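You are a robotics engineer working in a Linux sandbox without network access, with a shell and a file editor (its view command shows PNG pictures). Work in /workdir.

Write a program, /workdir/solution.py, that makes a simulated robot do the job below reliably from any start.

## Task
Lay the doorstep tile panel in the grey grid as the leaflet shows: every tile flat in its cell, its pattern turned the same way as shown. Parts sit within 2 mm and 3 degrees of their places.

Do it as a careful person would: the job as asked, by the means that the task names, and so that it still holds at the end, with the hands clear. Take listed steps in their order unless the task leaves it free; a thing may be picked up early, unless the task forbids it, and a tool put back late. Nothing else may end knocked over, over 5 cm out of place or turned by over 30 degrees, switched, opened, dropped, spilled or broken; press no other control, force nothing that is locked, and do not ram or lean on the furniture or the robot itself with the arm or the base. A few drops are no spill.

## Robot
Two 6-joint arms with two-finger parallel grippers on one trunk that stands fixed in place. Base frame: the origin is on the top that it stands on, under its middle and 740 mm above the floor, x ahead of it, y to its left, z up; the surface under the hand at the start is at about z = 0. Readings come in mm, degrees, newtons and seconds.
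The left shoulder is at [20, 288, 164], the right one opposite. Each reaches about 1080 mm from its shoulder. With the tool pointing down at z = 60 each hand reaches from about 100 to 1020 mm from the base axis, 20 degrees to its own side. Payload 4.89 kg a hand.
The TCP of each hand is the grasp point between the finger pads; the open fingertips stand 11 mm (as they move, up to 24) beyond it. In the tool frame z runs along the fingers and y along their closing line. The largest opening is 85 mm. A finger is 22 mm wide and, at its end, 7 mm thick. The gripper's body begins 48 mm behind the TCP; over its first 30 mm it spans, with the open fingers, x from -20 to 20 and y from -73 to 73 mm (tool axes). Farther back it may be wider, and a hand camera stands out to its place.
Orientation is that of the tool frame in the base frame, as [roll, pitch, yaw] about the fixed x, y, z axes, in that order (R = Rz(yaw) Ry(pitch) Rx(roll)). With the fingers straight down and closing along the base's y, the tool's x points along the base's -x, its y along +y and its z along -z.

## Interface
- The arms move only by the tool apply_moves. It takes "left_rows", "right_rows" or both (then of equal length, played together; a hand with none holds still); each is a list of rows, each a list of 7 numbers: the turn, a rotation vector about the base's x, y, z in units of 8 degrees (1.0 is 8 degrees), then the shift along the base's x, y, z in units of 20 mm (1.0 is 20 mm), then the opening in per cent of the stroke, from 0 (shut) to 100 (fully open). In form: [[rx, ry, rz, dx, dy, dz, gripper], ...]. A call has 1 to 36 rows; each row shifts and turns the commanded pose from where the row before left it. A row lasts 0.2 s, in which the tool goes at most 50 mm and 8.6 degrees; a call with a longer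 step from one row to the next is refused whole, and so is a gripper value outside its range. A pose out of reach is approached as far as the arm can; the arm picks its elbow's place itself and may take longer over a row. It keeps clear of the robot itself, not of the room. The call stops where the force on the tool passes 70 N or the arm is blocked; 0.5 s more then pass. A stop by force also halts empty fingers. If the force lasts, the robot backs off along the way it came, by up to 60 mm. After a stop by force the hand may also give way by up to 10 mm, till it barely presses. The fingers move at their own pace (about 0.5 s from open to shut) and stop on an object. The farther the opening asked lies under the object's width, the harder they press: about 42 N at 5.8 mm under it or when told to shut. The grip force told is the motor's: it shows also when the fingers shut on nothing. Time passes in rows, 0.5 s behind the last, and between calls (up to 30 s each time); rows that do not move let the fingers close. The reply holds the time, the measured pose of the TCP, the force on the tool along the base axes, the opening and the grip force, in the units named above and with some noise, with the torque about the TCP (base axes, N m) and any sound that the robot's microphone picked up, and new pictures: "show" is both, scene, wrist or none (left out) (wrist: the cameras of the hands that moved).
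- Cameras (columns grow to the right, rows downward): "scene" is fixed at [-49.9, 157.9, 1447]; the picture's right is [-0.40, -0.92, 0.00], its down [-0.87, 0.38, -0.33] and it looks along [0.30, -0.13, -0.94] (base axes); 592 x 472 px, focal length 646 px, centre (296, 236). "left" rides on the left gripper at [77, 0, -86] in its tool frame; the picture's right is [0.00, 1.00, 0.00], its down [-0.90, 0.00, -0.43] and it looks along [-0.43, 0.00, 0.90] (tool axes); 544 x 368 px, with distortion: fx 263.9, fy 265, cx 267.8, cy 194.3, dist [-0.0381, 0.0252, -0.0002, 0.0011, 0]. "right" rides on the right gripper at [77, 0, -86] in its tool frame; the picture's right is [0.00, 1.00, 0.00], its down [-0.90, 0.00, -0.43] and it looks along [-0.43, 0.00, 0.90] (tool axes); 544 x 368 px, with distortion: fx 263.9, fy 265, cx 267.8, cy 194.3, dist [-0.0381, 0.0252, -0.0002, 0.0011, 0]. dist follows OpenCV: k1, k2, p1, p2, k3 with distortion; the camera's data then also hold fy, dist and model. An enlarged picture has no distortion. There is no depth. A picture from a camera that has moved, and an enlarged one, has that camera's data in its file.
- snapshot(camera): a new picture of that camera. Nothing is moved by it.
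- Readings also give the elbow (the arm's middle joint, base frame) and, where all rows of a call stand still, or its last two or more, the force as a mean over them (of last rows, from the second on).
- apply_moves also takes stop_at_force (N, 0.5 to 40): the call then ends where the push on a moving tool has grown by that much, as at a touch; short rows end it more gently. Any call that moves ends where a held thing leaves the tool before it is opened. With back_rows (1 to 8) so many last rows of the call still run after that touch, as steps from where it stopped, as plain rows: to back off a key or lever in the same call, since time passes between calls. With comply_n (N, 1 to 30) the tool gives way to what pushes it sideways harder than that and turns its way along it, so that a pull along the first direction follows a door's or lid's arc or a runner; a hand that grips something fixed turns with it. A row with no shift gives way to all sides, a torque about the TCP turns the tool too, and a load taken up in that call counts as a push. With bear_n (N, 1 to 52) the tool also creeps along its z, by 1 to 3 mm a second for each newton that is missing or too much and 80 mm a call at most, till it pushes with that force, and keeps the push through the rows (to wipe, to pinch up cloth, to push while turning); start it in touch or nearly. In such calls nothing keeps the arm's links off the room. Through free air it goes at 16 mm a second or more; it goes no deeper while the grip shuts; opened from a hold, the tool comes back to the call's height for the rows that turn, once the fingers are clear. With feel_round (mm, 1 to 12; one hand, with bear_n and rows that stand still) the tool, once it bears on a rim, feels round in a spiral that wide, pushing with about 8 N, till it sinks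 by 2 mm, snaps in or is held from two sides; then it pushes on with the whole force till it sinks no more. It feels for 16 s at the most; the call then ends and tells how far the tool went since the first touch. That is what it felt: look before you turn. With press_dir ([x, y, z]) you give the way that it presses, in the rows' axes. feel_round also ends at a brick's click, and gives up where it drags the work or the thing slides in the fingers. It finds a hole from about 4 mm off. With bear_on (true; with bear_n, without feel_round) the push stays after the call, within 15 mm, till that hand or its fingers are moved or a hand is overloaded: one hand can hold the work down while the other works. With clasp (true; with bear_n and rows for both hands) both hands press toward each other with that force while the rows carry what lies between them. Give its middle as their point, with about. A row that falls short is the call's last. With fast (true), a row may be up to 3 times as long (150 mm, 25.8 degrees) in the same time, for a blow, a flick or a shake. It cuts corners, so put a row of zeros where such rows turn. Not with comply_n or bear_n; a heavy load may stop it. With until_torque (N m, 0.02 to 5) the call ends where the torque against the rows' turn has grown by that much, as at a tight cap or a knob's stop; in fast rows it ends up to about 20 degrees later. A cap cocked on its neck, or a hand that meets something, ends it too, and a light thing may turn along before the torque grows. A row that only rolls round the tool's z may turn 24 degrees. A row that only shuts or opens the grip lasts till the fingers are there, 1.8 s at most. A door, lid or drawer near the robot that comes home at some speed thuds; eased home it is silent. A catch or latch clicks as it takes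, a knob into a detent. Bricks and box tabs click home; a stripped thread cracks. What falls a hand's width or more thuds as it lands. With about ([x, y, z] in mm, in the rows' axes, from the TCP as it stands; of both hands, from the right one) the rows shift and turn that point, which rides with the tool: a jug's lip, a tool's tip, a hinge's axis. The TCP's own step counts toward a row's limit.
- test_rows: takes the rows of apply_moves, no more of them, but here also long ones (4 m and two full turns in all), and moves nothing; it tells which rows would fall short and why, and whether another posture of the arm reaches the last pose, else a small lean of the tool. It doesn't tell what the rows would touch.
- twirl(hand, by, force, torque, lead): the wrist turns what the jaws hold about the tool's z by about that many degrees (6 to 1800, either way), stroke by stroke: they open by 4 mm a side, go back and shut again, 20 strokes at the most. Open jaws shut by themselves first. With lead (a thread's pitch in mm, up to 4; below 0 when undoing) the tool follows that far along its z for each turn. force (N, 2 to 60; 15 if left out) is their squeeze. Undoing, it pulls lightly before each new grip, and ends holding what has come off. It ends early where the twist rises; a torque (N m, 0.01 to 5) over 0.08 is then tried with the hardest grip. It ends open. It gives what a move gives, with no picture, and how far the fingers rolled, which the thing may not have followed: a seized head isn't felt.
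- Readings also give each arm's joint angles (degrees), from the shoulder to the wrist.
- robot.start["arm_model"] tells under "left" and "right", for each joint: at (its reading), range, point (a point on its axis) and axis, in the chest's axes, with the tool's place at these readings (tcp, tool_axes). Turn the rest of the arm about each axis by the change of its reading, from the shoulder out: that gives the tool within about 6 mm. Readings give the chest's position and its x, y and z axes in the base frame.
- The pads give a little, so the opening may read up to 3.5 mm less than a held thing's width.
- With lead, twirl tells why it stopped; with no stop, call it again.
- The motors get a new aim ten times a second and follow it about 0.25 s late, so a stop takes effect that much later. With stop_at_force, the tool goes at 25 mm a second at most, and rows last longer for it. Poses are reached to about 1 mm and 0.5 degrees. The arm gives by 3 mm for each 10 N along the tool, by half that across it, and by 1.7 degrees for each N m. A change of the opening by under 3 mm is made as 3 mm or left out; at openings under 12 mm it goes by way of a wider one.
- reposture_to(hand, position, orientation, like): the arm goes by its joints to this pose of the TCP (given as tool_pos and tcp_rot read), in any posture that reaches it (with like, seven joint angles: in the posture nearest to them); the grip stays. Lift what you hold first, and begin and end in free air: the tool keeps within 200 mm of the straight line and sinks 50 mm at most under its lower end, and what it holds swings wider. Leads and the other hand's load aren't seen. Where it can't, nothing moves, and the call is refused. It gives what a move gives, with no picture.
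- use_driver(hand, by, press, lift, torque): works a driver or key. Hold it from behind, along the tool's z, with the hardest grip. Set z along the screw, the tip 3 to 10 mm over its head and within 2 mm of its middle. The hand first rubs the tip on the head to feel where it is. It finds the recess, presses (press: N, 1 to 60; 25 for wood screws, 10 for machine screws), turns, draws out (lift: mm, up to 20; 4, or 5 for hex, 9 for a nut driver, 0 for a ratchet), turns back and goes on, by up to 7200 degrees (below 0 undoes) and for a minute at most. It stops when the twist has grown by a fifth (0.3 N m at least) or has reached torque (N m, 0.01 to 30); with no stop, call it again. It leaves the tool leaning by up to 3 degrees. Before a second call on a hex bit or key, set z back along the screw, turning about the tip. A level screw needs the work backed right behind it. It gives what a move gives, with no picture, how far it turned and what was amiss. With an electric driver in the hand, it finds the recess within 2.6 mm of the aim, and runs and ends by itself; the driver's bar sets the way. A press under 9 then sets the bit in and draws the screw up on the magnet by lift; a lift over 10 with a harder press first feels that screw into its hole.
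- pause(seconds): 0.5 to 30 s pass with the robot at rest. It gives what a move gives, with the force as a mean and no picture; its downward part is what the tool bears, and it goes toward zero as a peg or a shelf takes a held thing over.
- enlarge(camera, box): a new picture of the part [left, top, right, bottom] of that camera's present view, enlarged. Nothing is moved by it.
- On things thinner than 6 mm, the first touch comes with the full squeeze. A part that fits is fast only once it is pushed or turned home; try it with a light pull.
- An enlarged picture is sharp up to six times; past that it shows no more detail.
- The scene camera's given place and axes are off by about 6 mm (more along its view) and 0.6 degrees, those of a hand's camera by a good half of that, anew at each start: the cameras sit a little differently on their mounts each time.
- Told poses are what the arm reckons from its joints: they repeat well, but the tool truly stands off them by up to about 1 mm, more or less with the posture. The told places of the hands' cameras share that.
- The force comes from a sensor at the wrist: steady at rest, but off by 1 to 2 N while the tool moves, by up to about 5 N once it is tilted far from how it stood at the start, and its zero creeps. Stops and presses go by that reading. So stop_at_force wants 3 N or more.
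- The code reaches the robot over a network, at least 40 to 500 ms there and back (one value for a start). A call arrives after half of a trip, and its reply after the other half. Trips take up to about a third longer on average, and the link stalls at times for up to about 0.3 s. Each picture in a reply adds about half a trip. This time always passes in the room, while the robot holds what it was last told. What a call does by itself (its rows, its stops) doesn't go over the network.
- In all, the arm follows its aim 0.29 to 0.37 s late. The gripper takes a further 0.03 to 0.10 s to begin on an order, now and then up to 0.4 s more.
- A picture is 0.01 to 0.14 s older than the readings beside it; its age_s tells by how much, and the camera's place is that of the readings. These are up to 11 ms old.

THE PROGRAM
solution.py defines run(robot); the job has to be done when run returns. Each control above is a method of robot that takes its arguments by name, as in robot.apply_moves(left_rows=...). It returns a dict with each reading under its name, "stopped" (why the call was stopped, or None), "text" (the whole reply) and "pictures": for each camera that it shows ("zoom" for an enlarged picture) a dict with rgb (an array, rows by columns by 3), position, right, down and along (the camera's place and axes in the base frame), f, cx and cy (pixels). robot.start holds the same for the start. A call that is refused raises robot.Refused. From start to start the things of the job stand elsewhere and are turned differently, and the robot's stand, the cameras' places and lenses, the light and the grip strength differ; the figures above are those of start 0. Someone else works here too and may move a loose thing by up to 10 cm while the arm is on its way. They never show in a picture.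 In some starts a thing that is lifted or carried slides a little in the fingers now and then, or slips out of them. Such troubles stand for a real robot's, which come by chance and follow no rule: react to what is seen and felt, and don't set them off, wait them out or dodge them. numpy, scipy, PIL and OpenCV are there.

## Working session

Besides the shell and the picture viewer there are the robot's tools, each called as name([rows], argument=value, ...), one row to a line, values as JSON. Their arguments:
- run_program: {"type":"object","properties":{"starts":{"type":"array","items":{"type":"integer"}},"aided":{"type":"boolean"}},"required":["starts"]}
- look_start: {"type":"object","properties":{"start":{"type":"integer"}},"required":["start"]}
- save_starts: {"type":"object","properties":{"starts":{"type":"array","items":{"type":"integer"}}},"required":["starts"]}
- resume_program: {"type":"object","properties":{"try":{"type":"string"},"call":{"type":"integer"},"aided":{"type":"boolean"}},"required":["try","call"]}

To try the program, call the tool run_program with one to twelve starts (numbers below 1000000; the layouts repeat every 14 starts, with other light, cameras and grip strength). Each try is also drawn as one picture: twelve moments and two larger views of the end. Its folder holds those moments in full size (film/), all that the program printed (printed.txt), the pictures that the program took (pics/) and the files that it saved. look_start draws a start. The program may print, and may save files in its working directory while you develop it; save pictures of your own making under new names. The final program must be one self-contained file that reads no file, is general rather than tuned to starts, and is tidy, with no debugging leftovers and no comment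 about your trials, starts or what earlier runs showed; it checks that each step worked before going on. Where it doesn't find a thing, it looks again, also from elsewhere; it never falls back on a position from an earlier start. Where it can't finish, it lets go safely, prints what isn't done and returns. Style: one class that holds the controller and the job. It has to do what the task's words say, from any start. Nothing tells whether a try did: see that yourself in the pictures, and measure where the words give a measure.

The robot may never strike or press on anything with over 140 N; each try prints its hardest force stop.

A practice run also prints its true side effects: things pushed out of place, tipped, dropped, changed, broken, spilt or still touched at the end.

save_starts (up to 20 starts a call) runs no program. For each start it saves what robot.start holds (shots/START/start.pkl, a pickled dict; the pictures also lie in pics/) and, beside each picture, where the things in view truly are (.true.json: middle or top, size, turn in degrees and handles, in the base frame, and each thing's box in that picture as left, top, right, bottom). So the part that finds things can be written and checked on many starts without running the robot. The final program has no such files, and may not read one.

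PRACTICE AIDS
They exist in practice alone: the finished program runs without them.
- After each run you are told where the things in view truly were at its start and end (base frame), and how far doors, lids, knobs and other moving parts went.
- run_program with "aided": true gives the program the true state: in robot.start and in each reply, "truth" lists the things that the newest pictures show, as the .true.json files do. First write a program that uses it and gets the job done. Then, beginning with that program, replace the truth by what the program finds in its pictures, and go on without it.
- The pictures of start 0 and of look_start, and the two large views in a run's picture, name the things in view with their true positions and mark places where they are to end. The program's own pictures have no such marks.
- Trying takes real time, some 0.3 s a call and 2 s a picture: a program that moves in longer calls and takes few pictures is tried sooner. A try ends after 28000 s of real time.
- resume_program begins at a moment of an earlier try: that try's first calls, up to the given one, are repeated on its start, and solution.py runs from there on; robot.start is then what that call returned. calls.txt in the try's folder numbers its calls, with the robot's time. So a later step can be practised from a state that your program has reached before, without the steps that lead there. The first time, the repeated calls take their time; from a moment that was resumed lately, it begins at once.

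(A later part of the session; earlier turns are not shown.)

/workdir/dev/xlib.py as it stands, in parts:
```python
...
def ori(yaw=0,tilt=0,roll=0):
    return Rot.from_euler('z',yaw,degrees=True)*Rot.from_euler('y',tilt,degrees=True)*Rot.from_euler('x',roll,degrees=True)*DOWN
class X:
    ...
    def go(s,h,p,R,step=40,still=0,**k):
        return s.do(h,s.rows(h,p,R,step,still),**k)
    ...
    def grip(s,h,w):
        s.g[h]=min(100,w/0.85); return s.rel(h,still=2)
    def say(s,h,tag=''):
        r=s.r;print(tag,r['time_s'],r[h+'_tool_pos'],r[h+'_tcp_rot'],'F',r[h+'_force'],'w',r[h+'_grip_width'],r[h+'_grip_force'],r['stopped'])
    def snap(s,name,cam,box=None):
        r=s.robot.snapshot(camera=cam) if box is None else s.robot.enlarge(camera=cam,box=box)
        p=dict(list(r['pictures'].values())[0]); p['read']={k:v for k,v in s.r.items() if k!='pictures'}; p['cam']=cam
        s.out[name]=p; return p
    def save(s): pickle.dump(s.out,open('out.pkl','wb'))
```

```bash
cd /workdir; cat > /tmp/an.py <<'EOF'
import pickle,numpy as np,glob
from scipy.spatial.transform import Rotation as Rot
np.set_printoptions(precision=2,suppress=True,linewidth=200)
o=pickle.load(open(sorted(glob.glob('runs/*'))[-1]+'/out.pkl','rb'))
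prev=None;cnt={}
for tag,rows,C,CR,p,R,t in o['log']:
    e=p-C;er=np.degrees(Rot.from_matrix(R@CR.T).as_rotvec())
    cnt[tag]=cnt.get(tag,0)+1
    if prev is not None and cnt[tag]<=11:
        print(tag,'cmd',rows[:,3:6].sum(0)*20,rows[:,:3].sum(0)*8,'moved',p-prev[0],np.degrees(Rot.from_matrix(R@prev[1].T).as_rotvec()),'err',e,er)
    prev=p,R
EOF
python3 /tmp/an.py
```

```text
one cmd [ 0.58 -0.61  2.96] [0. 0. 0.] moved [ 1.  -0.8  2.5] [-0.2  0.1 -0.1] err [-0.88  0.31  0.64] [-0.1  0.1 -0.1]
one cmd [-2.45  1.65  5.96] [0. 0. 0.] moved [-1.8  2.2  5.2] [-0.1 -0.1  0. ] err [-0.24  0.86 -0.12] [-0.2  0.  -0.1]
one cmd [-1.35 -2.42 -1.19] [0. 0. 0.] moved [-1.2 -2.2 -0.7] [ 0.1  0.1 -0. ] err [-0.09  1.08  0.37] [-0.1  0.1 -0.1]
one cmd [-3.41 -0.32 -1.83] [0. 0. 0.] moved [-3.2 -0.7 -1.3] [0. 0. 0.] err [0.12 0.7  0.9 ] [-0.1  0.1 -0.1]
one cmd [-3.7  -2.15  2.8 ] [0. 0. 0.] moved [-4.2 -2.2  2.1] [0. 0. 0.] err [-0.38  0.65  0.2 ] [-0.1  0.1 -0.1]
one cmd [-0.53  5.59 -2.72] [0. 0. 0.] moved [-0.7  5.6 -2.2] [0. 0. 0.] err [-0.56  0.66  0.72] [-0.1  0.1 -0.1]
one cmd [ 6.08  0.63 -5.01] [0. 0. 0.] moved [ 6.5  0.2 -5.2] [0. 0. 0.] err [-0.14  0.23  0.52] [-0.1  0.1 -0.1]
one cmd [-2.    0.96 -4.42] [0. 0. 0.] moved [-2.1  1.3 -4.6] [0. 0. 0.] err [-0.24  0.57  0.34] [-0.1  0.1 -0.1]
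one cmd [-1.2   4.08  1.62] [0. 0. 0.] moved [-1.2  3.7  1.6] [-0.1  0.   0. ] err [-0.24  0.19  0.32] [-0.2  0.1 -0.1]
one cmd [-3.04 -0.6   3.65] [0. 0. 0.] moved [-3.2  0.2  3.9] [ 0.1 -0.  -0. ] err [-0.39  0.99  0.57] [-0.1  0.1 -0.1]
one cmd [-2.48  2.98  2.65] [0. 0. 0.] moved [-2.6  2.6  2.4] [0. 0. 0.] err [-0.52  0.61  0.33] [-0.1  0.1 -0.1]
small cmd [ 0.28 -0.94 -0.56] [0. 0. 0.] moved [0.1 0.  0.1] [0. 0. 0.] err [-0.75  1.37  0.91] [-0.1  0.1 -0.1]
small cmd [-0.93  0.46  0.42] [0. 0. 0.] moved [0. 0. 0.] [0. 0. 0.] err [0.18 0.91 0.48] [-0.1  0.1 -0.1]
small cmd [-0.53  1.18 -0.2 ] [0. 0. 0.] moved [-0.9  0.9  0. ] [0. 0. 0.] err [-0.2   0.63  0.68] [-0.1  0.1 -0.1]
small cmd [-0.71 -1.21  0.41] [0. 0. 0.] moved [-1.  -0.8  0. ] [0. 0. 0.] err [-0.48  1.04  0.27] [-0.1  0.1 -0.1]
small cmd [ 0.05 -0.17 -0.39] [0. 0. 0.] moved [0. 0. 0.] [0. 0. 0.] err [-0.53  1.21  0.66] [-0.1  0.1 -0.1]
small cmd [ 0.38  0.75 -0.13] [0. 0. 0.] moved [ 0.9 -0.2 -0.1] [0. 0. 0.] err [-0.01  0.25  0.69] [-0.1  0.1 -0.1]
small cmd [ 0.58 -0.84 -0.47] [0. 0. 0.] moved [0. 0. 0.] [0. 0. 0.] err [-0.59  1.1   1.16] [-0.1  0.1 -0.1]
small cmd [-0.12  0.02 -0.03] [0. 0. 0.] moved [ 0.1  0.1 -1.1] [0. 0. 0.] err [-0.37  1.18  0.09] [-0.1  0.1 -0.1]
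small cmd [-0.02  0.05  0.18] [0. 0. 0.] moved [0.  0.  0.1] [0. 0. 0.] err [-0.35  1.13  0.  ] [-0.1  0.1 -0.1]
small cmd [0.55 0.28 0.33] [0. 0. 0.] moved [1.  0.1 0.9] [0. 0. 0.] err [0.09 0.94 0.58] [-0.1  0.1 -0.1]
small cmd [0.3  0.32 0.03] [0. 0. 0.] moved [ 0.   0.  -0.1] [0. 0. 0.] err [-0.2   0.62  0.45] [-0.1  0.1 -0.1]
still cmd [ 2.81 -1.63 -2.9 ] [0. 0. 0.] moved [ 2.9 -1.2 -3.1] [0. 0. 0.] err [0.18 1.01 0.32] [-0.1  0.1 -0.1]
still cmd [ 4.71 -0.13  0.22] [0. 0. 0.] moved [ 4.1 -0.3  0.6] [0. 0. 0.] err [-0.44  0.84  0.69] [-0.1  0.1 -0.1]
still cmd [5.63 3.13 3.64] [0. 0. 0.] moved [5.8 3.2 3.5] [0. 0. 0.] err [-0.26  0.9   0.55] [-0.1  0.1 -0.1]
still cmd [6.01 2.43 4.02] [0. 0. 0.] moved [6. 2. 4.] [0. 0. 0.] err [-0.27  0.47  0.53] [-0.1  0.1 -0.1]
still cmd [-2.07  1.44 -2.72] [0. 0. 0.] moved [-2.1  1.5 -2.2] [0. 0. 0.] err [-0.3   0.53  1.04] [-0.1  0.1 -0.1]
still cmd [-0.83 -4.23  2.49] [0. 0. 0.] moved [-0.8 -3.8  1.6] [0. 0. 0.] err [-0.27  0.96  0.15] [-0.1  0.1 -0.1]
still cmd [-2.09  2.49 -2.28] [0. 0. 0.] moved [-1.9  2.  -1.8] [0. 0. 0.] err [-0.08  0.47  0.64] [-0.1  0.1 -0.1]
still cmd [ 1.37 -1.85 -7.57] [0. 0. 0.] moved [ 1.2 -1.  -7.6] [0. 0. 0.] err [-0.25  1.32  0.6 ] [-0.1  0.1 -0.1]
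still cmd [ 7.63 -0.36 -1.99] [0. 0. 0.] moved [ 7.9 -0.4 -2.3] [0. 0. 0.] err [0.02 1.27 0.29] [-0.1  0.1 -0.1]
still cmd [-5.49 -2.51 -2.02] [0. 0. 0.] moved [-5.7 -3.1 -1.9] [0. 0. 0.] err [-0.19  0.68  0.41] [-0.1  0.1 -0.1]
still cmd [-2.81 -2.6  -6.81] [0. 0. 0.] moved [-3.1 -2.2 -6.5] [0. 0. 0.] err [-0.48  1.08  0.72] [-0.1  0.1 -0.1]
back cmd [0. 0. 0.] [0. 0. 0.] moved [-0.3  0.  -0.2] [0. 0. 0.] err [-0.37  0.42  0.26] [-0.1  0.1 -0.1]
back cmd [0. 0. 0.] [0. 0. 0.] moved [ 0.1  0.4 -0.3] [0. 0. 0.] err [-0.27  0.82 -0.04] [-0.1  0.1 -0.1]
back cmd [0. 0. 0.] [0. 0. 0.] moved [0.  0.1 0.1] [0. 0. 0.] err [-0.27  0.92  0.06] [-0.1  0.1 -0.1]
back cmd [0. 0. 0.] [0. 0. 0.] moved [-0.4 -0.1 -0.1] [0. 0. 0.] err [-0.67  0.82 -0.04] [-0.1  0.1 -0.1]
back cmd [0. 0. 0.] [0. 0. 0.] moved [0.2 0.3 1. ] [0. 0. 0.] err [-0.47  1.12  0.96] [-0.1  0.1 -0.1]
back cmd [0. 0. 0.] [0. 0. 0.] moved [ 0.3 -0.3 -0.2] [0. 0. 0.] err [-0.17  0.82  0.76] [-0.1  0.1 -0.1]
back cmd [0. 0. 0.] [0. 0. 0.] moved [-0.1 -0.1 -0.2] [0. 0. 0.] err [-0.27  0.72  0.56] [-0.1  0.1 -0.1]
back cmd [0. 0. 0.] [0. 0. 0.] moved [-0.1  0.5 -0.1] [0. 0. 0.] err [-0.37  1.22  0.46] [-0.1  0.1 -0.1]
back cmd [0. 0. 0.] [0. 0. 0.] moved [-0.2 -0.5 -0.5] [0. 0. 0.] err [-0.57  0.72 -0.04] [-0.1  0.1 -0.1]
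back cmd [0. 0. 0.] [0. 0. 0.] moved [-0.1  0.2  0.9] [0. 0. 0.] err [-0.67  0.92  0.86] [-0.1  0.1 -0.1]
back cmd [0. 0. 0.] [0. 0. 0.] moved [ 0.6 -0.1 -0.1] [0. 0. 0.] err [-0.07  0.82  0.76] [-0.1  0.1 -0.1]
rot cmd [0. 0. 0.] [3.26 1.73 1.51] moved [-0.1  0.   0.4] [3.38 1.54 1.55] err [-0.27  0.62  0.96] [ 0.01 -0.08 -0.06]
rot cmd [0. 0. 0.] [-3.27  0.74  0.42] moved [ 0.  -0.2 -0.5] [-3.22  0.7   0.51] err [-0.27  0.42  0.46] [ 0.07 -0.12  0.03]
rot cmd [0. 0. 0.] [-0.75 -3.22  0.28] moved [-0.6 -0.1 -0.1] [-0.88 -3.24  0.51] err [-0.87  0.32  0.36] [-0.07 -0.13  0.26]
rot cmd [0. 0. 0.] [-0.57 -1.01  2.67] moved [ 0.5  0.3 -0.3] [-0.55 -0.84  2.39] err [-0.37  0.62  0.06] [-0.04  0.04 -0.02]
rot cmd [0. 0. 0.] [ 2.53  0.43 -1.98] moved [-0.1  0.1 -0.1] [ 2.48  0.37 -1.73] err [-0.47  0.72 -0.04] [-0.09 -0.03  0.22]
rot cmd [0. 0. 0.] [-1.86  1.36  0.7 ] moved [0.1 0.1 0.5] [-1.57  1.21  0.48] err [-0.37  0.82  0.46] [ 0.2  -0.17  0.  ]
rot cmd [0. 0. 0.] [-2.06  0.56  1.79] moved [ 0.   0.6 -0.1] [-2.25  0.63  1.81] err [-0.37  1.42  0.36] [ 0.   -0.11  0.03]
rot cmd [0. 0. 0.] [ 2.56 -2.31  0.41] moved [-0.2 -0.9 -0.1] [ 2.53 -2.27  0.52] err [-0.57  0.52  0.26] [-0.04 -0.07  0.14]
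rot cmd [0. 0. 0.] [ 0.27 -1.39  0.59] moved [ 0.8 -0.1 -0.1] [ 0.46 -1.46  0.51] err [0.23 0.42 0.16] [ 0.15 -0.14  0.06]
rot cmd [0. 0. 0.] [ 1.84 -1.75  1.65] moved [-0.6  0.8  0.8] [ 1.4  -1.54  1.49] err [-0.37  1.22  0.96] [-0.3   0.06 -0.11]
rot cmd [0. 0. 0.] [ 1.27 -1.82 -1.11] moved [-0.2 -0.4  0. ] [ 1.52 -1.73 -1.07] err [-0.57  0.82  0.96] [-0.05  0.17 -0.06]
rsmall cmd [0. 0. 0.] [ 0.08  0.41 -0.38] moved [ 0.2 -0.1  0.1] [0.04 0.51 0.01] err [-0.57  1.02  0.56] [0.09 0.02 0.37]
rsmall cmd [0. 0. 0.] [-0.54  0.08 -0.49] moved [0.  0.1 0. ] [-0.7   0.02 -0.7 ] err [-0.57  1.12  0.56] [-0.07 -0.04  0.16]
rsmall cmd [0. 0. 0.] [-0.07 -0.05 -0.08] moved [0. 0. 0.] [0.1  0.01 0.01] err [-0.57  1.12  0.56] [0.1  0.02 0.25]
rsmall cmd [0. 0. 0.] [ 0.63 -0.38 -0.16] moved [ 0.  -0.1 -0.1] [ 0.36 -0.56 -0.46] err [-0.57  1.02  0.46] [-0.17 -0.16 -0.04]
rsmall cmd [0. 0. 0.] [0.25 0.04 0.75] moved [-0.2  0.1 -0.1] [ 0.6  -0.03  0.99] err [-0.77  1.12  0.36] [ 0.19 -0.24  0.2 ]
rsmall cmd [0. 0. 0.] [ 0.26  0.32 -0.26] moved [ 0.1 -0.2  0. ] [ 0.04  0.51 -0.49] err [-0.67  0.92  0.36] [-0.04 -0.05 -0.03]
rsmall cmd [0. 0. 0.] [-0.24  0.35 -0.22] moved [0.2 0.1 0.1] [-0.46  0.55 -0.05] err [-0.47  1.02  0.46] [-0.26  0.15  0.14]
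rsmall cmd [0. 0. 0.] [-0.49  0.5  -0.17] moved [0.  0.1 0. ] [-0.45  0.45 -0.55] err [-0.47  1.12  0.46] [-0.22  0.1  -0.24]
rsmall cmd [0. 0. 0.] [ 0.01  0.21 -0.06] moved [0. 0. 0.] [ 0.01 -0.1   0.1 ] err [-0.47  1.12  0.46] [-0.22 -0.21 -0.08]
rsmall cmd [0. 0. 0.] [-0.38  0.09 -0.22] moved [0. 0. 0.] [0. 0. 0.] err [-0.47  1.12  0.46] [ 0.16 -0.3   0.14]
rsmall cmd [0. 0. 0.] [ 0.29 -0.04 -0.43] moved [ 0.   0.1 -0.1] [ 0.   0.  -0.5] err [-0.47  1.22  0.36] [-0.13 -0.26  0.07]
slow cmd [ 0.  0. -5.] [0. 0. 0.] moved [ 0.4 -0.1 -5. ] [0. 0. 0.] err [0.03 0.62 0.36] [0.04 0.1  0.04]
slow cmd [0. 0. 5.] [0. 0. 0.] moved [-0.3  0.1  5.2] [0. 0. 0.] err [-0.27  0.72  0.56] [0.04 0.1  0.04]
slow cmd [ 0.  0. -5.] [0. 0. 0.] moved [ 0.3 -0.1 -5. ] [0. 0. 0.] err [0.03 0.62 0.56] [0.04 0.1  0.04]
slow cmd [0. 0. 5.] [0. 0. 0.] moved [-0.1  0.1  4.7] [0. 0. 0.] err [-0.07  0.72  0.26] [0.04 0.1  0.04]
slow cmd [ 0.  0. -5.] [0. 0. 0.] moved [ 0.2 -0.1 -5. ] [0. 0. 0.] err [0.13 0.62 0.26] [0.04 0.1  0.04]
slow cmd [0. 0. 5.] [0. 0. 0.] moved [-0.4  0.2  5.3] [0. 0. 0.] err [-0.27  0.82  0.56] [0.04 0.1  0.04]
slow cmd [ 0.  0. -5.] [0. 0. 0.] moved [ 0.3 -0.2 -5. ] [0. 0. 0.] err [0.03 0.62 0.56] [0.04 0.1  0.04]
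slow cmd [0. 0. 5.] [0. 0. 0.] moved [-0.2  0.   5.1] [0. 0. 0.] err [-0.17  0.62  0.66] [0.04 0.1  0.04]
slow cmd [ 0.  0. -5.] [0. 0. 0.] moved [ 0.1  0.  -4.9] [0. 0. 0.] err [-0.07  0.62  0.76] [0.04 0.1  0.04]
slow cmd [0. 0. 5.] [0. 0. 0.] moved [0.  0.  4.3] [0. 0. 0.] err [-0.07  0.62  0.06] [0.04 0.1  0.04]
mid cmd [  0.   0. -15.] [0. 0. 0.] moved [  0.1  -0.2 -14.7] [0. 0. 0.] err [0.03 0.42 0.36] [0.04 0.1  0.04]
mid cmd [ 0.  0. 15.] [0. 0. 0.] moved [-0.4  0.3 14.8] [0. 0. 0.] err [-0.37  0.72  0.16] [0.04 0.1  0.04]
mid cmd [  0.   0. -15.] [0. 0. 0.] moved [  0.5  -0.3 -15.2] [0. 0. 0.] err [ 0.13  0.42 -0.04] [0.04 0.1  0.04]
mid cmd [ 0.  0. 15.] [0. 0. 0.] moved [-0.3  0.1 15.4] [0. 0. 0.] err [-0.17  0.52  0.36] [0.04 0.1  0.04]
mid cmd [  0.   0. -15.] [0. 0. 0.] moved [ -0.7  -0.3 -14.3] [0. 0. 0.] err [-0.87  0.22  1.06] [0.04 0.1  0.04]
mid cmd [ 0.  0. 15.] [0. 0. 0.] moved [ 0.2  0.5 14.6] [0. 0. 0.] err [-0.67  0.72  0.66] [0.04 0.1  0.04]
mid cmd [  0.   0. -15.] [0. 0. 0.] moved [  0.6  -0.5 -15.3] [0. 0. 0.] err [-0.07  0.22  0.36] [0.04 0.1  0.04]
mid cmd [ 0.  0. 15.] [0. 0. 0.] moved [-0.4  0.6 15.2] [0. 0. 0.] err [-0.47  0.82  0.56] [0.04 0.1  0.04]
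mid cmd [  0.   0. -15.] [0. 0. 0.] moved [  0.3  -0.4 -15.3] [0. 0. 0.] err [-0.17  0.42  0.26] [0.04 0.1  0.04]
mid cmd [ 0.  0. 15.] [0. 0. 0.] moved [-0.2  0.3 15.3] [0. 0. 0.] err [-0.37  0.72  0.56] [0.04 0.1  0.04]
```

```bash
cd /workdir; cat > /tmp/an.py <<'EOF'
import pickle,numpy as np,glob
from scipy.spatial.transform import Rotation as Rot
np.set_printoptions(precision=2,suppress=True,linewidth=200)
o=pickle.load(open('runs/004_start13/out.pkl','rb'))
L=o['log']
P=np.array([l[4] for l in L]);C=np.array([l[2] for l in L]);tags=np.array([l[0] for l in L])
E=P-C
for t in dict.fromkeys(tags): print(t,E[tags==t].mean(0),E[tags==t].std(0))
for ax in range(3):
    best=sorted([(abs(np.exp(2j*np.pi*P[:100,ax]/q).mean()),q) for q in np.arange(0.4,2,0.002)])[::-1][:3]
    print(ax,np.array(best).ravel(), np.angle(np.exp(2j*np.pi*P[:100,ax]).mean())/2/np.pi)
D=np.diff(P,axis=0)
for ax in range(3):
    best=sorted([(abs(np.exp(2j*np.pi*D[:60,ax]/q).mean()),q) for q in np.arange(0.4,2,0.002)])[::-1][:3]
    print('d',ax,np.array(best).ravel())
print(np.c_[C,P][1:41])
R=Rot.from_matrix(np.array([l[5] for l in L]))
print(R.as_euler('xyz',degrees=True)[81:101])
print(np.degrees((R*R[0].inv()).as_rotvec())[81:101])
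EOF
python3 /tmp/an.py
```

```text
init [-1.3  0.5  1.1] [0. 0. 0.]
one [-0.39  0.69  0.49] [0.25 0.25 0.27]
small [-0.2   0.93  0.57] [0.25 0.29 0.25]
still [-0.24  0.74  0.52] [0.18 0.3  0.27]
back [-0.41  0.79  0.5 ] [0.19 0.25 0.3 ]
rot [-0.43  0.66  0.57] [0.24 0.32 0.34]
rsmall [-0.47  0.96  0.45] [0.13 0.15 0.06]
slow [-0.07  0.66  0.46] [0.13 0.07 0.2 ]
mid [-0.3   0.52  0.43] [0.3  0.2  0.29]
0 [0.34 1.64 0.34 1.64 0.34 1.64] 0.4962152943165759
1 [0.31 1.14 0.31 1.14 0.31 1.14] 0.016494267491296098
2 [0.32 0.57 0.31 2.   0.31 2.  ] -0.48215744540231803
d 0 [0.41 1.01 0.41 1.01 0.41 1.01]
d 1 [0.42 1.1  0.42 1.1  0.42 1.1 ]
d 2 [0.39 0.75 0.39 0.75 0.39 0.75]
[[330.58  99.39 102.96 329.7   99.7  103.6 ]
 [328.14 101.04 108.92 327.9  101.9  108.8 ]
 [326.79  98.62 107.73 326.7   99.7  108.1 ]
 [323.38  98.3  105.9  323.5   99.   106.8 ]
 [319.68  96.15 108.7  319.3   96.8  108.9 ]
 [319.16 101.74 105.98 318.6  102.4  106.7 ]
 [325.24 102.37 100.98 325.1  102.6  101.5 ]
 [323.24 103.33  96.56 323.   103.9   96.9 ]
 [322.04 107.41  98.18 321.8  107.6   98.5 ]
 [318.99 106.81 101.83 318.6  107.8  102.4 ]
 [316.52 109.79 104.47 316.   110.4  104.8 ]
 [317.59 108.52 110.36 316.8  109.3  111.2 ]
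 [320.93 110.96 111.02 320.6  111.5  111.1 ]
 [320.92 112.67 107.68 320.9  113.4  108.3 ]
 [321.9  114.24 105.   321.7  115.2  105.4 ]
 [320.69 111.02 109.79 320.3  112.   110.6 ]
 [322.24 109.8  117.25 321.6  110.7  118.  ]
 [324.35 102.46 117.42 323.8  103.4  118.  ]
 [328.04 100.19 124.12 327.4  100.9  124.9 ]
 [324.87 104.67 124.35 324.3  105.1  124.6 ]
 [325.15 103.73 123.79 324.4  105.1  124.7 ]
 [324.22 104.19 124.22 324.4  105.1  124.7 ]
 [323.7  105.37 124.02 323.5  106.   124.7 ]
 [322.98 104.16 124.43 322.5  105.2  124.7 ]
 [323.03 103.99 124.04 322.5  105.2  124.7 ]
 [323.41 104.75 123.91 323.4  105.   124.6 ]
 [323.99 103.9  123.44 323.4  105.   124.6 ]
 [323.87 103.92 123.41 323.5  105.1  123.5 ]
 [323.85 103.97 123.6  323.5  105.1  123.6 ]
 [324.41 104.26 123.92 324.5  105.2  124.5 ]
 [324.7  104.58 123.95 324.5  105.2  124.4 ]
 [324.63 104.14 123.15 324.4  105.   123.6 ]
 [324.44 103.81 122.81 324.4  105.   123.6 ]
 [324.82 105.2  122.8  324.5  106.   123.3 ]
 [325.43 105.7  121.78 325.5  106.3  122.4 ]
 [325.51 105.8  121.87 325.3  107.1  122.4 ]
 [325.53 105.78 121.76 325.3  107.1  122.4 ]
 [325.25 106.16 121.65 325.3  107.1  122.4 ]
 [324.12 105.49 121.64 324.2  106.2  122.3 ]
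 [324.32 105.42 120.88 324.4  106.   121.4 ]]
[[ 176.7   -1.6 -178.5]
 [ 179.9   -2.4 -178.1]
 [-179.1    0.8 -177.6]
 [-178.5    1.6 -175.2]
 [ 179.     1.4 -177. ]
 [-179.5    0.1 -176.5]
 [-177.3   -0.7 -174.7]
 [-179.6    1.8 -174.2]
 [-179.9    3.3 -173.7]
 [ 178.9    5.  -172.3]
 [ 177.6    6.9 -173.5]
 [ 174.7    6.8 -174.3]
 [ 175.2    6.7 -170.4]
 [ 176.7    4.3 -170.8]
 [ 175.2    4.6 -171.4]
 [ 174.3    3.6 -172.6]
 [ 171.8    5.2 -175. ]
 [ 171.5    6.2 -176.6]
 [ 170.9    7.3 -175.3]
 [ 173.3    8.6 -172.8]]
[[ 3.18  1.64  1.45]
 [-0.04  2.4   1.9 ]
 [-0.98 -0.82  2.39]
 [-1.53 -1.67  4.78]
 [ 0.94 -1.38  3.01]
 [-0.6  -0.12  3.5 ]
 [-2.83  0.57  5.32]
 [-0.41 -1.82  5.79]
 [-0.02 -3.31  6.29]
 [ 1.33 -4.93  7.74]
 [ 2.69 -6.76  6.63]
 [ 5.53 -6.53  6.  ]
 [ 5.24 -6.29  9.86]
 [ 3.54 -4.03  9.31]
 [ 5.03 -4.24  8.78]
 [ 5.82 -3.23  7.57]
 [ 8.32 -4.84  5.36]
 [ 8.57 -5.94  3.85]
 [ 9.28 -6.91  5.26]
 [ 7.12 -8.17  7.67]]
```

```bash
cd /workdir; python3 -c "
import pickle,cv2,numpy as np
o=pickle.load(open('runs/004_start13/out.pkl','rb'))
def im(k):
    a=o[k]['rgb'][::-1,::-1,::-1]
    return cv2.resize(a,(816,556),interpolation=cv2.INTER_CUBIC)
cv2.imwrite('/tmp/a.png',np.vstack([np.hstack([im('v6z1'),im('v6z0')]),np.hstack([im('v7z3'),im('v1z2')])]))
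"
```

```text
(no output)
```

View /tmp/a.png

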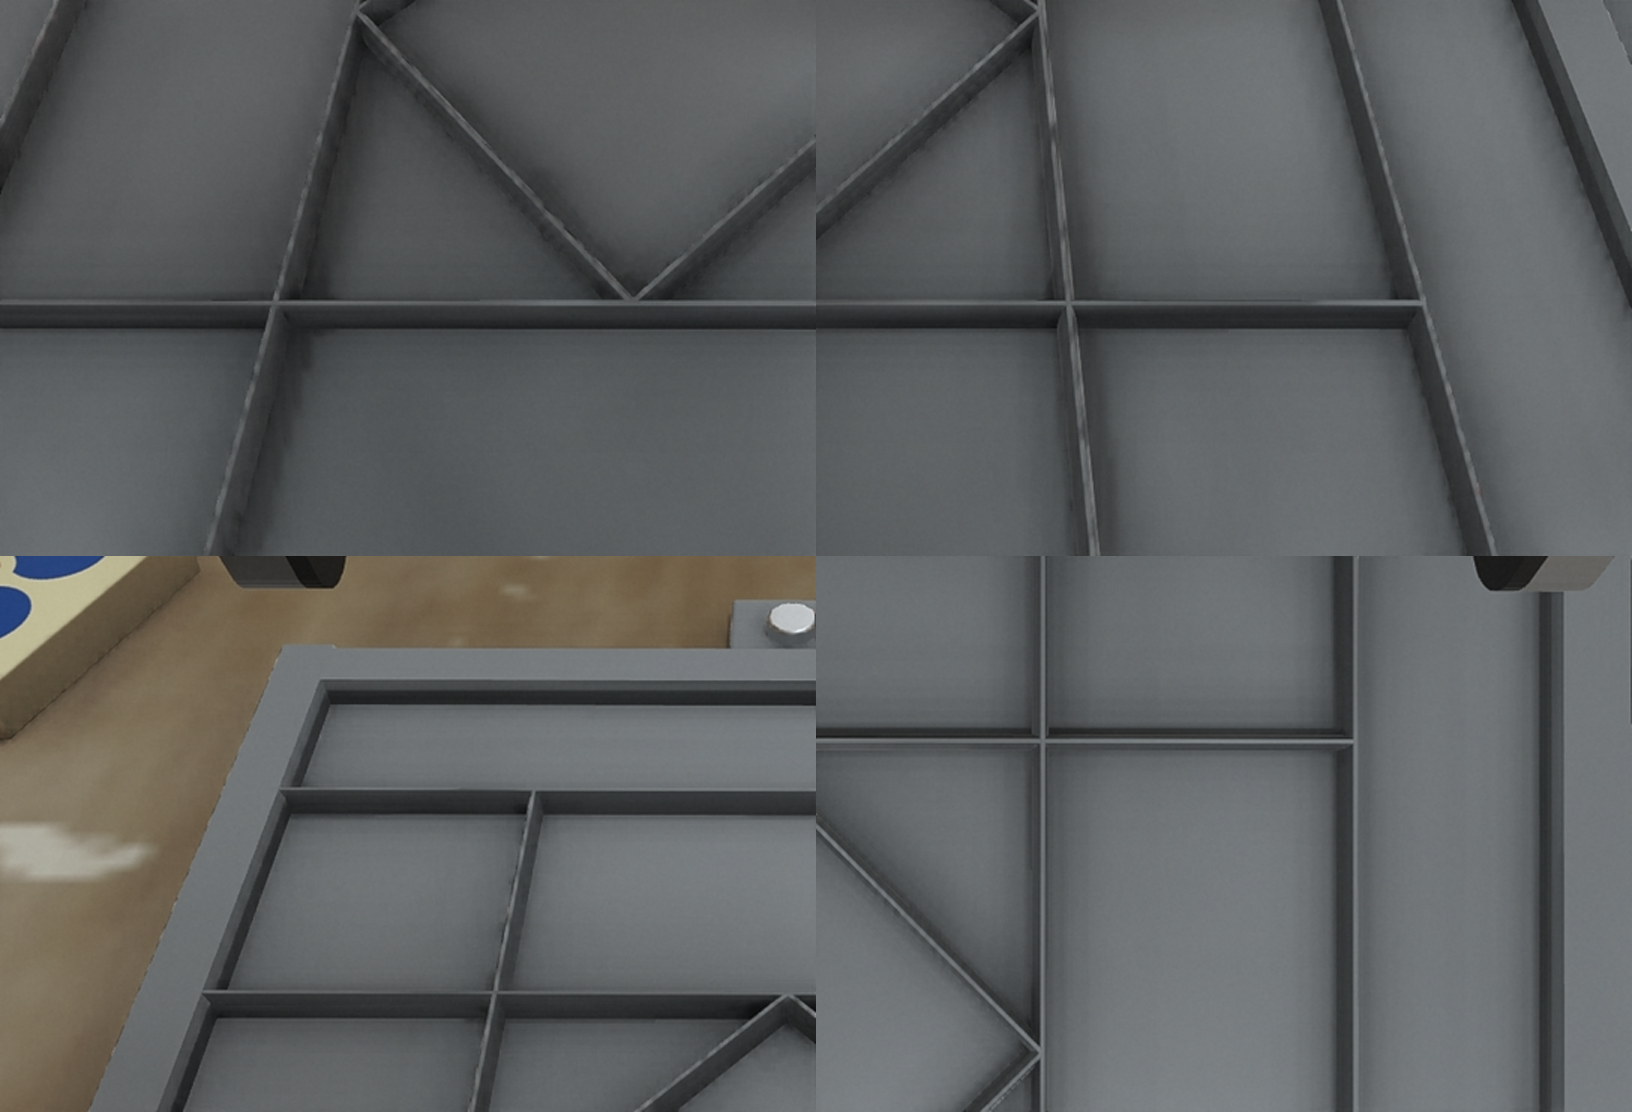

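```bash
cd /workdir; cat > dev/geo0.py <<'EOF'
import numpy as np, cv2
from scipy.spatial.transform import Rotation as Rot
class V:
    def __init__(s,p,delta=np.zeros(6)):
        s.rgb=p['rgb'].astype(np.float32)
        R=np.array([p['right'],p['down'],p['along']]).T
        u,_,vt=np.linalg.svd(R);s.R0=u@vt;s.p0=np.array(p['position'],float)
        s.f=np.array([p['f'],p.get('fy',p['f'])]);s.c=np.array([p['cx'],p['cy']]);s.dist=p.get('dist')
        s.set(delta)
    def set(s,d):
        s.p=s.p0+s.R0@d[:3];s.R=s.R0@Rot.from_rotvec(np.radians(d[3:6])).as_matrix()
    def proj(s,P):
        q=(P-s.p)@s.R;x=q[...,0]/q[...,2];y=q[...,1]/q[...,2]
        if s.dist is not None:
            k1,k2,p1,p2,k3=s.dist;r2=x*x+y*y;k=1+r2*(k1+r2*(k2+r2*k3))
            x,y=x*k+2*p1*x*y+p2*(r2+2*x*x),y*k+p1*(r2+2*y*y)+2*p2*x*y
        return np.stack([x,y],-1)*s.f+s.c
    def sample(s,P,off=0.5):
        uv=(s.proj(P)-off).astype(np.float32)
        return cv2.remap(s.rgb,uv[...,0],uv[...,1],cv2.INTER_CUBIC,borderValue=(np.nan,)*3)
    def rect(s,c,yaw,z,hu,hv,res):
        u,v=np.meshgrid(np.arange(-hu,hu+1e-6,res),np.arange(-hv,hv+1e-6,res))
        a=np.radians(yaw);P=np.stack([c[0]+u*np.cos(a)-v*np.sin(a),c[1]+u*np.sin(a)+v*np.cos(a),0*u+z],-1)
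        return s.sample(P)
EOF
cat > /tmp/g.py <<'EOF'
import sys;sys.path.insert(0,'dev')
from geo0 import *
import pickle
from scipy.optimize import least_squares
np.set_printoptions(precision=2,suppress=True,linewidth=200)
o=pickle.load(open('runs/004_start13/out.pkl','rb'))
names=[k for k in o if k[0]=='v' and 'z' in k and k[1] not in '34']
views={k:V(o[k]) for k in names}
im=V(o['v1']).rect([313,64],90,11.5,150,110,0.25)
cv2.imwrite('/tmp/a.png',np.nan_to_num(im)[::-1,:,::-1])
EOF
python3 /tmp/g.py
```

```text
[ WARN:0@1.090] global loadsave.cpp:1063 imwrite_ Unsupported depth image for selected encoder is fallbacked to CV_8U.
```

View /tmp/a.png

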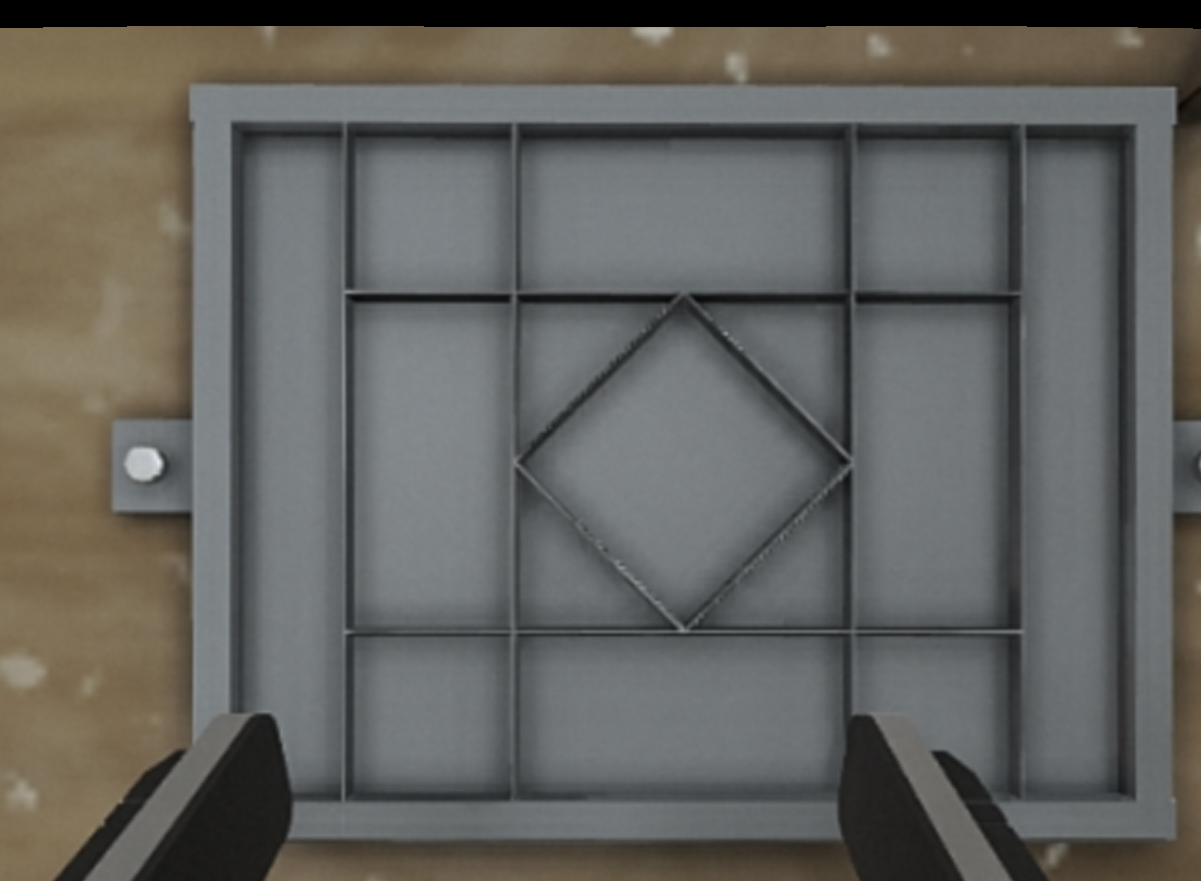

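```bash
cd /workdir; cat > /tmp/g.py <<'EOF'
import sys;sys.path.insert(0,'dev')
from geo0 import *
import pickle
from scipy.optimize import least_squares
from scipy.ndimage import gaussian_filter1d as gf
np.set_printoptions(precision=2,suppress=True,linewidth=200)
o=pickle.load(open('runs/004_start13/out.pkl','rb'))
names=[k for k in o if k[0]=='v' and 'z' in k and k[1] not in '34']
views={k:V(o[k]) for k in names}
def lines(G):
    a,b,iu,iv,ou,ov,dd,zf=G
    L=[]
    for s in(1,-1):
        L+=[('r',(s*a,-80),(s*a,80),0),('r',(s*b,-80),(s*b,80),0),('r',(-80,s*a),(80,s*a),0)]
        for t in(1,-1): L+=[('r',(s*(dd-5),t*5),(s*5,t*(dd-5)),0)]
        L+=[('i',(s*iu,s*80),(s*iu,-s*80),zf),('i',(-s*108,s*iv),(s*108,s*iv),zf)]
        L+=[('o',(s*ou,s*80),(s*ou,-s*80),zf),('o',(-s*118,s*ov),(s*118,s*ov),zf)]
    return L
def world(g,uv,dz):
    a=np.radians(g[3]);u,v=uv[...,0],uv[...,1]
    return np.stack([g[0]+u*np.cos(a)-v*np.sin(a),g[1]+u*np.sin(a)+v*np.cos(a),0*u+g[2]+dz],-1)
X=np.r_[np.zeros(6),318.5,85,11.5,90,42,84,112.7,84.3,122.5,94,42,0]
for it,rad in enumerate([4,3,2,1,0.7]):
    obs=[]
    for k,v in views.items():
        v.set(X[:6])
        for li,(kind,p,q,dz) in enumerate(lines(X[10:])):
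            p,q=np.array(p,float),np.array(q,float);ln=np.linalg.norm(q-p);t=(q-p)/ln;n=np.array([-t[1],t[0]])
            for s in np.arange(6,ln-5,12):
                off=np.arange(-rad-1,rad+1.01,0.05)
                uv=p+(s+np.linspace(-5,5,21))[:,None,None]*t+off[None,:,None]*n
                im=v.sample(world(X[6:10],uv,dz))
                if np.isnan(im).any():continue
                c=im.mean(0);g=c.mean(1)
                if g.max()<60: continue
                if kind=='r': r=-gf(g,5,order=2)*25
                elif kind=='i': r=gf(g,4,order=1)*4
                else: r=np.abs(gf(c[:,0]-c[:,2],4,order=1))*4
                r[:20]=0;r[-20:]=0;j=r.argmax()
                if r[j]<2 or j<21 or j>len(r)-22:continue
                d=off[j]+0.05*0.5*(r[j-1]-r[j+1])/(r[j-1]-2*r[j]+r[j+1])
                obs.append((k,li,s/ln,v.proj(world(X[6:10],p+s*t+d*n,dz)),kind))
    def res(X):
        L=lines(X[10:]);out=[]
        for v in views.values():v.set(X[:6])
        for k,li,s,px,kind in obs:
            _,p,q,dz=L[li];v=views[k]
            A,B=v.proj(world(X[6:10],np.array([np.array(p)*(1-s-e)+np.array(q)*(s+e) for e in(0,0.01)]),dz))
            t=(B-A)/np.linalg.norm(B-A);out.append(((px-A)[0]*t[1]-(px-A)[1]*t[0])*200/v.f[0])
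        return np.array(out)
    X=least_squares(res,X,loss='cauchy',f_scale=0.15,diff_step=None).x
    r=res(X);print(len(obs),X,np.median(abs(r)))
for k in '012567':
    m=np.array([ob[0][1]==k for ob in obs]);print(k,[np.median(abs(r[m&np.array([ob[4]==c for ob in obs])])).round(2) for c in 'rio'])
pickle.dump(X,open('/tmp/X.pkl','wb'))
# profiles across a rib and across the frame
for k in ['v1z0','v1z1','v1z2','v1z3','v6z0','v6z1']:
    v=views[k];print(k,v.p-np.r_[X[6:8],X[8]])
from PIL import Image,ImageDraw
W=Image.new('RGB',(1200,900),'white');D=ImageDraw.Draw(W);row=0
for k,v0,u0 in [('v1z0',42,-20),('v1z2',-42,-20),('v1z0',84,-20),('v6z0',42,-20),('v6z2',-42,-20),('v6z0',84,-20)]:
    off=np.arange(-8,8,0.04);uv=np.stack(np.meshgrid(np.arange(u0-10,u0+10,0.5),v0+off),-1)
    g=views[k].sample(world(X[6:10],uv,0)).mean((1,2))
    if np.isnan(g).all():continue
    ox,oy=(row%3)*400,(row//3)*450;row+=1
    for m in range(-8,9):D.line([ox+200+m*25,oy,ox+200+m*25,oy+440],fill='red' if m==0 else 'lightgray')
    D.line([(ox+i,oy+440-np.nan_to_num(a)*3) for i,a in enumerate(g)],fill='black')
    c=views[k].p-np.r_[X[6:8],X[8]];D.text((ox+5,oy+5),f'{k} v={v0} slope={(v0+c[0])/c[2]:.2f}',fill='blue')
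W.save('/tmp/a.png')
EOF
time python3 /tmp/g.py
```

```text
432 [  6.73  13.96 -55.35   0.01   0.15  -0.18 322.63  98.02  11.2   90.09  54.65 109.3  146.02 109.89 157.91 121.89  54.65  -0.59] 0.055015612558772645
730 [  6.17   6.17 -18.7    0.03  -0.    -0.19 320.98  92.93  10.88  90.05  46.61  93.28 124.7   93.46 134.83 104.02  46.63  -0.44] 0.08915606330830925
684 [  5.96   5.57 -15.62   0.03   0.03  -0.17 320.87  92.54  10.87  90.06  45.95  91.94 122.91  92.18 132.89 102.56  45.96  -0.47] 0.09639345293341994
664 [  5.52   4.17  -8.34   0.04   0.11  -0.22 320.65  91.64  10.79  90.13  44.39  88.8  118.74  89.26 128.4   99.29  44.4   -0.68] 0.08165480668650657
632 [  5.69   5.31 -14.33   0.01   0.11  -0.21 320.91  92.44  10.8   90.11  45.71  91.43 122.23  91.87 132.17 102.23  45.71  -0.63] 0.07399791257392235
0 [np.float64(0.05), np.float64(0.07), np.float64(0.04)]
1 [np.float64(0.06), np.float64(0.14), np.float64(nan)]
2 [np.float64(0.2), np.float64(0.05), np.float64(0.06)]
5 [np.float64(0.12), np.float64(0.06), np.float64(0.08)]
6 [np.float64(0.06), np.float64(0.09), np.float64(0.06)]
7 [np.float64(0.11), np.float64(0.09), np.float64(0.17)]
v1z0 [ 33.98 -22.56 208.27]
v1z1 [ 33.98 -22.56 208.27]
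v1z2 [ 33.98 -22.56 208.27]
v1z3 [ 33.98 -22.56 208.27]
v6z0 [-127.2   -21.64  176.23]
v6z1 [-127.2   -21.64  176.23]
numpy/_core/fromnumeric.py:3860: RuntimeWarning: Mean of empty slice.
  return _methods._mean(a, axis=axis, dtype=dtype,
numpy/_core/_methods.py:144: RuntimeWarning: invalid value encountered in scalar divide
  ret = ret.dtype.type(ret / rcount)

real	0m36.263s
user	0m38.951s
sys	0m0.186s
```

View /tmp/a.png

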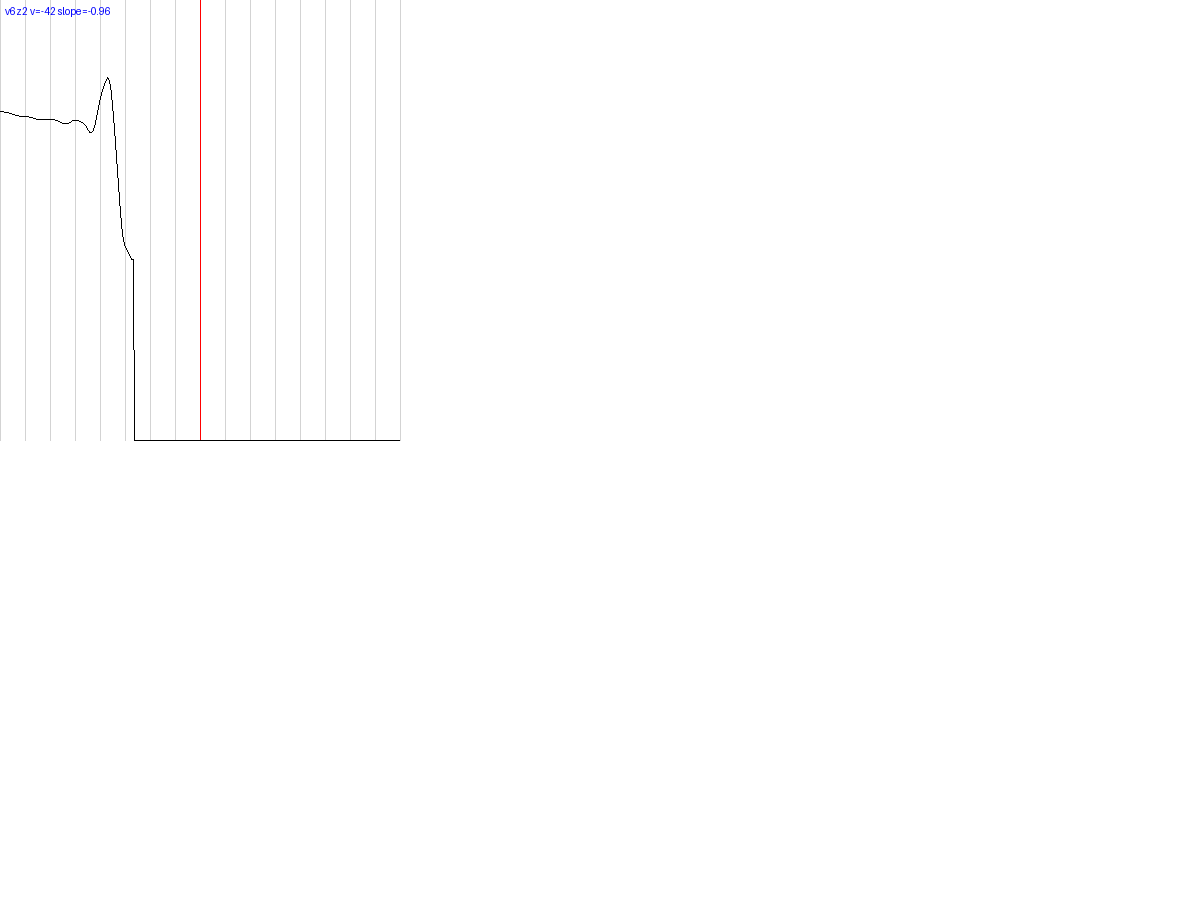

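```bash
cd /workdir; sed -i 's/        return np.array(out)/        return np.array(out)/; s/X=least_squares(res,X,loss=.cauchy.,f_scale=0.15,diff_step=None).x/X=least_squares(lambda X:np.r_[res(X),np.repeat((X[10]-42)*1,200),np.repeat(X[17],200)],X,loss="soft_l1",f_scale=0.1).x/' /tmp/g.py; sed -i "s/for k,v0,u0 in .*/for v0,u0,k in [(v0,u0,k) for (v0,u0) in [(42,-62),(-42,-62),(84,-62)] for k in views if k[1] in '16']:/; s/    if np.isnan(g).all():continue/    if np.isnan(g).any():continue/" /tmp/g.py; python3 /tmp/g.py 2>/dev/null
```

```text
432 [  5.02   1.34   2.64  -0.1    0.17  -0.25 320.17  90.16  10.66  90.17  42.    84.01 112.01  84.16 121.09  93.36  41.99  -0.  ] 0.08619591296479343
606 [  5.56   1.51   2.46  -0.05  -0.02  -0.12 320.19  90.06  10.86  90.    42.    84.   112.13  83.94 121.21  93.4   42.    -0.  ] 0.13435753832627662
629 [  5.53   1.54   2.47  -0.04  -0.01  -0.13 320.18  90.07  10.86  90.02  42.    84.02 112.14  83.96 121.21  93.4   42.    -0.  ] 0.1331507360452524
634 [  5.29   1.45   2.48  -0.07   0.09  -0.24 320.14  90.11  10.83  90.15  42.    84.01 112.09  84.02 121.12  93.44  41.99  -0.  ] 0.12292314853109405
603 [  5.25   1.25   2.55  -0.13   0.1   -0.23 320.18  90.14  10.75  90.15  42.    83.98 112.    84.07 121.12  93.5   42.    -0.  ] 0.10444042549233579
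0 [np.float64(0.06), np.float64(0.07), np.float64(0.04)]
1 [np.float64(0.1), np.float64(0.22), np.float64(nan)]
2 [np.float64(0.16), np.float64(0.11), np.float64(0.11)]
5 [np.float64(0.16), np.float64(0.04), np.float64(0.19)]
6 [np.float64(0.08), np.float64(0.03), np.float64(0.12)]
7 [np.float64(0.24), np.float64(0.13), np.float64(0.14)]
v1z0 [ 30.79 -20.69 191.41]
v1z1 [ 30.79 -20.69 191.41]
v1z2 [ 30.79 -20.69 191.41]
v1z3 [ 30.79 -20.69 191.41]
v6z0 [-117.27  -19.8   161.55]
v6z1 [-117.27  -19.8   161.55]
```

View /tmp/a.png

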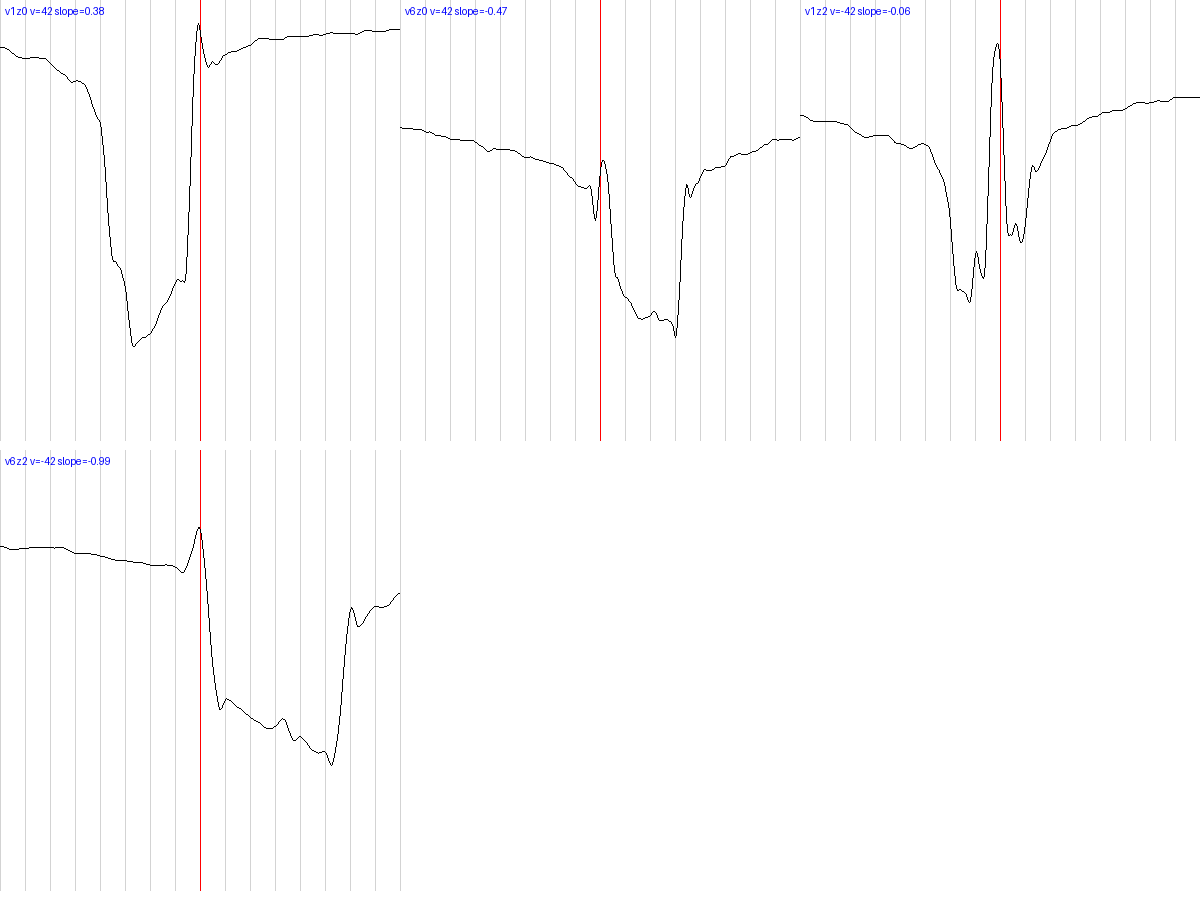

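```bash
cd /workdir; cat > dev/e4.py <<'EOF'
def run(robot):
    x=X(robot);h='left'
    def look(h,c,yaw,tilt,d,name,zoom=None,via=True):
        R=ori(yaw,tilt); cam=R.apply([77,0,-86]); look=R.apply([-0.43,0,0.9])
        p=np.array(c)-look*d-cam
        if via: x.go(h,[p[0],p[1],max(p[2],200)],R)
        x.go(h,p,R,still=2);x.say(h,name)
        x.snap(name,h)
        if zoom: x.snap(name+'z',h,[268-zoom,194-zoom*.68,268+zoom,194+zoom*.68])
    x.go('right',[450,-400,300],ori())
    look(h,[338,488,12],0,25.5,200,'fan',56)
    look(h,[338,488,12],0,-10,200,'fans',56)
    look(h,[256,410,12],120,25.5,260,'saw',110)
    look(h,[291,312,12],0,25.5,200,'red',90)
    look(h,[221,242,12],30,25.5,200,'tri',50)
    look(h,[221,242,12],30,-10,200,'tris',50)
    look(h,[479,-54,12],0,25.5,200,'flower',75)
    x.go(h,[350,100,250],ori(90))
    look(h,[0,0,60],179,-15,450,'post1',120)
    look(h,[0,0,100],-130+360,-25,450,'post2',120)
    x.go(h,[400,200,250],ori(120))
    x.go(h,[400,200,250],ori(0))
    x.go('right',[400,-150,150],ori(0))
    look(h,[400,-150,250],-90,-55,450,'grip1',130)
    x.go('right',[400,-150,150],ori(89),still=2)
    x.snap('grip2z',h,[138,106,398,282])
    x.grip('right',39)
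    x.snap('grip3z',h,[138,106,398,282])
    x.snap('scene','scene')
    x.save()
EOF
cat dev/xlib.py dev/e4.py > solution.py
```

```text
(no output)
```

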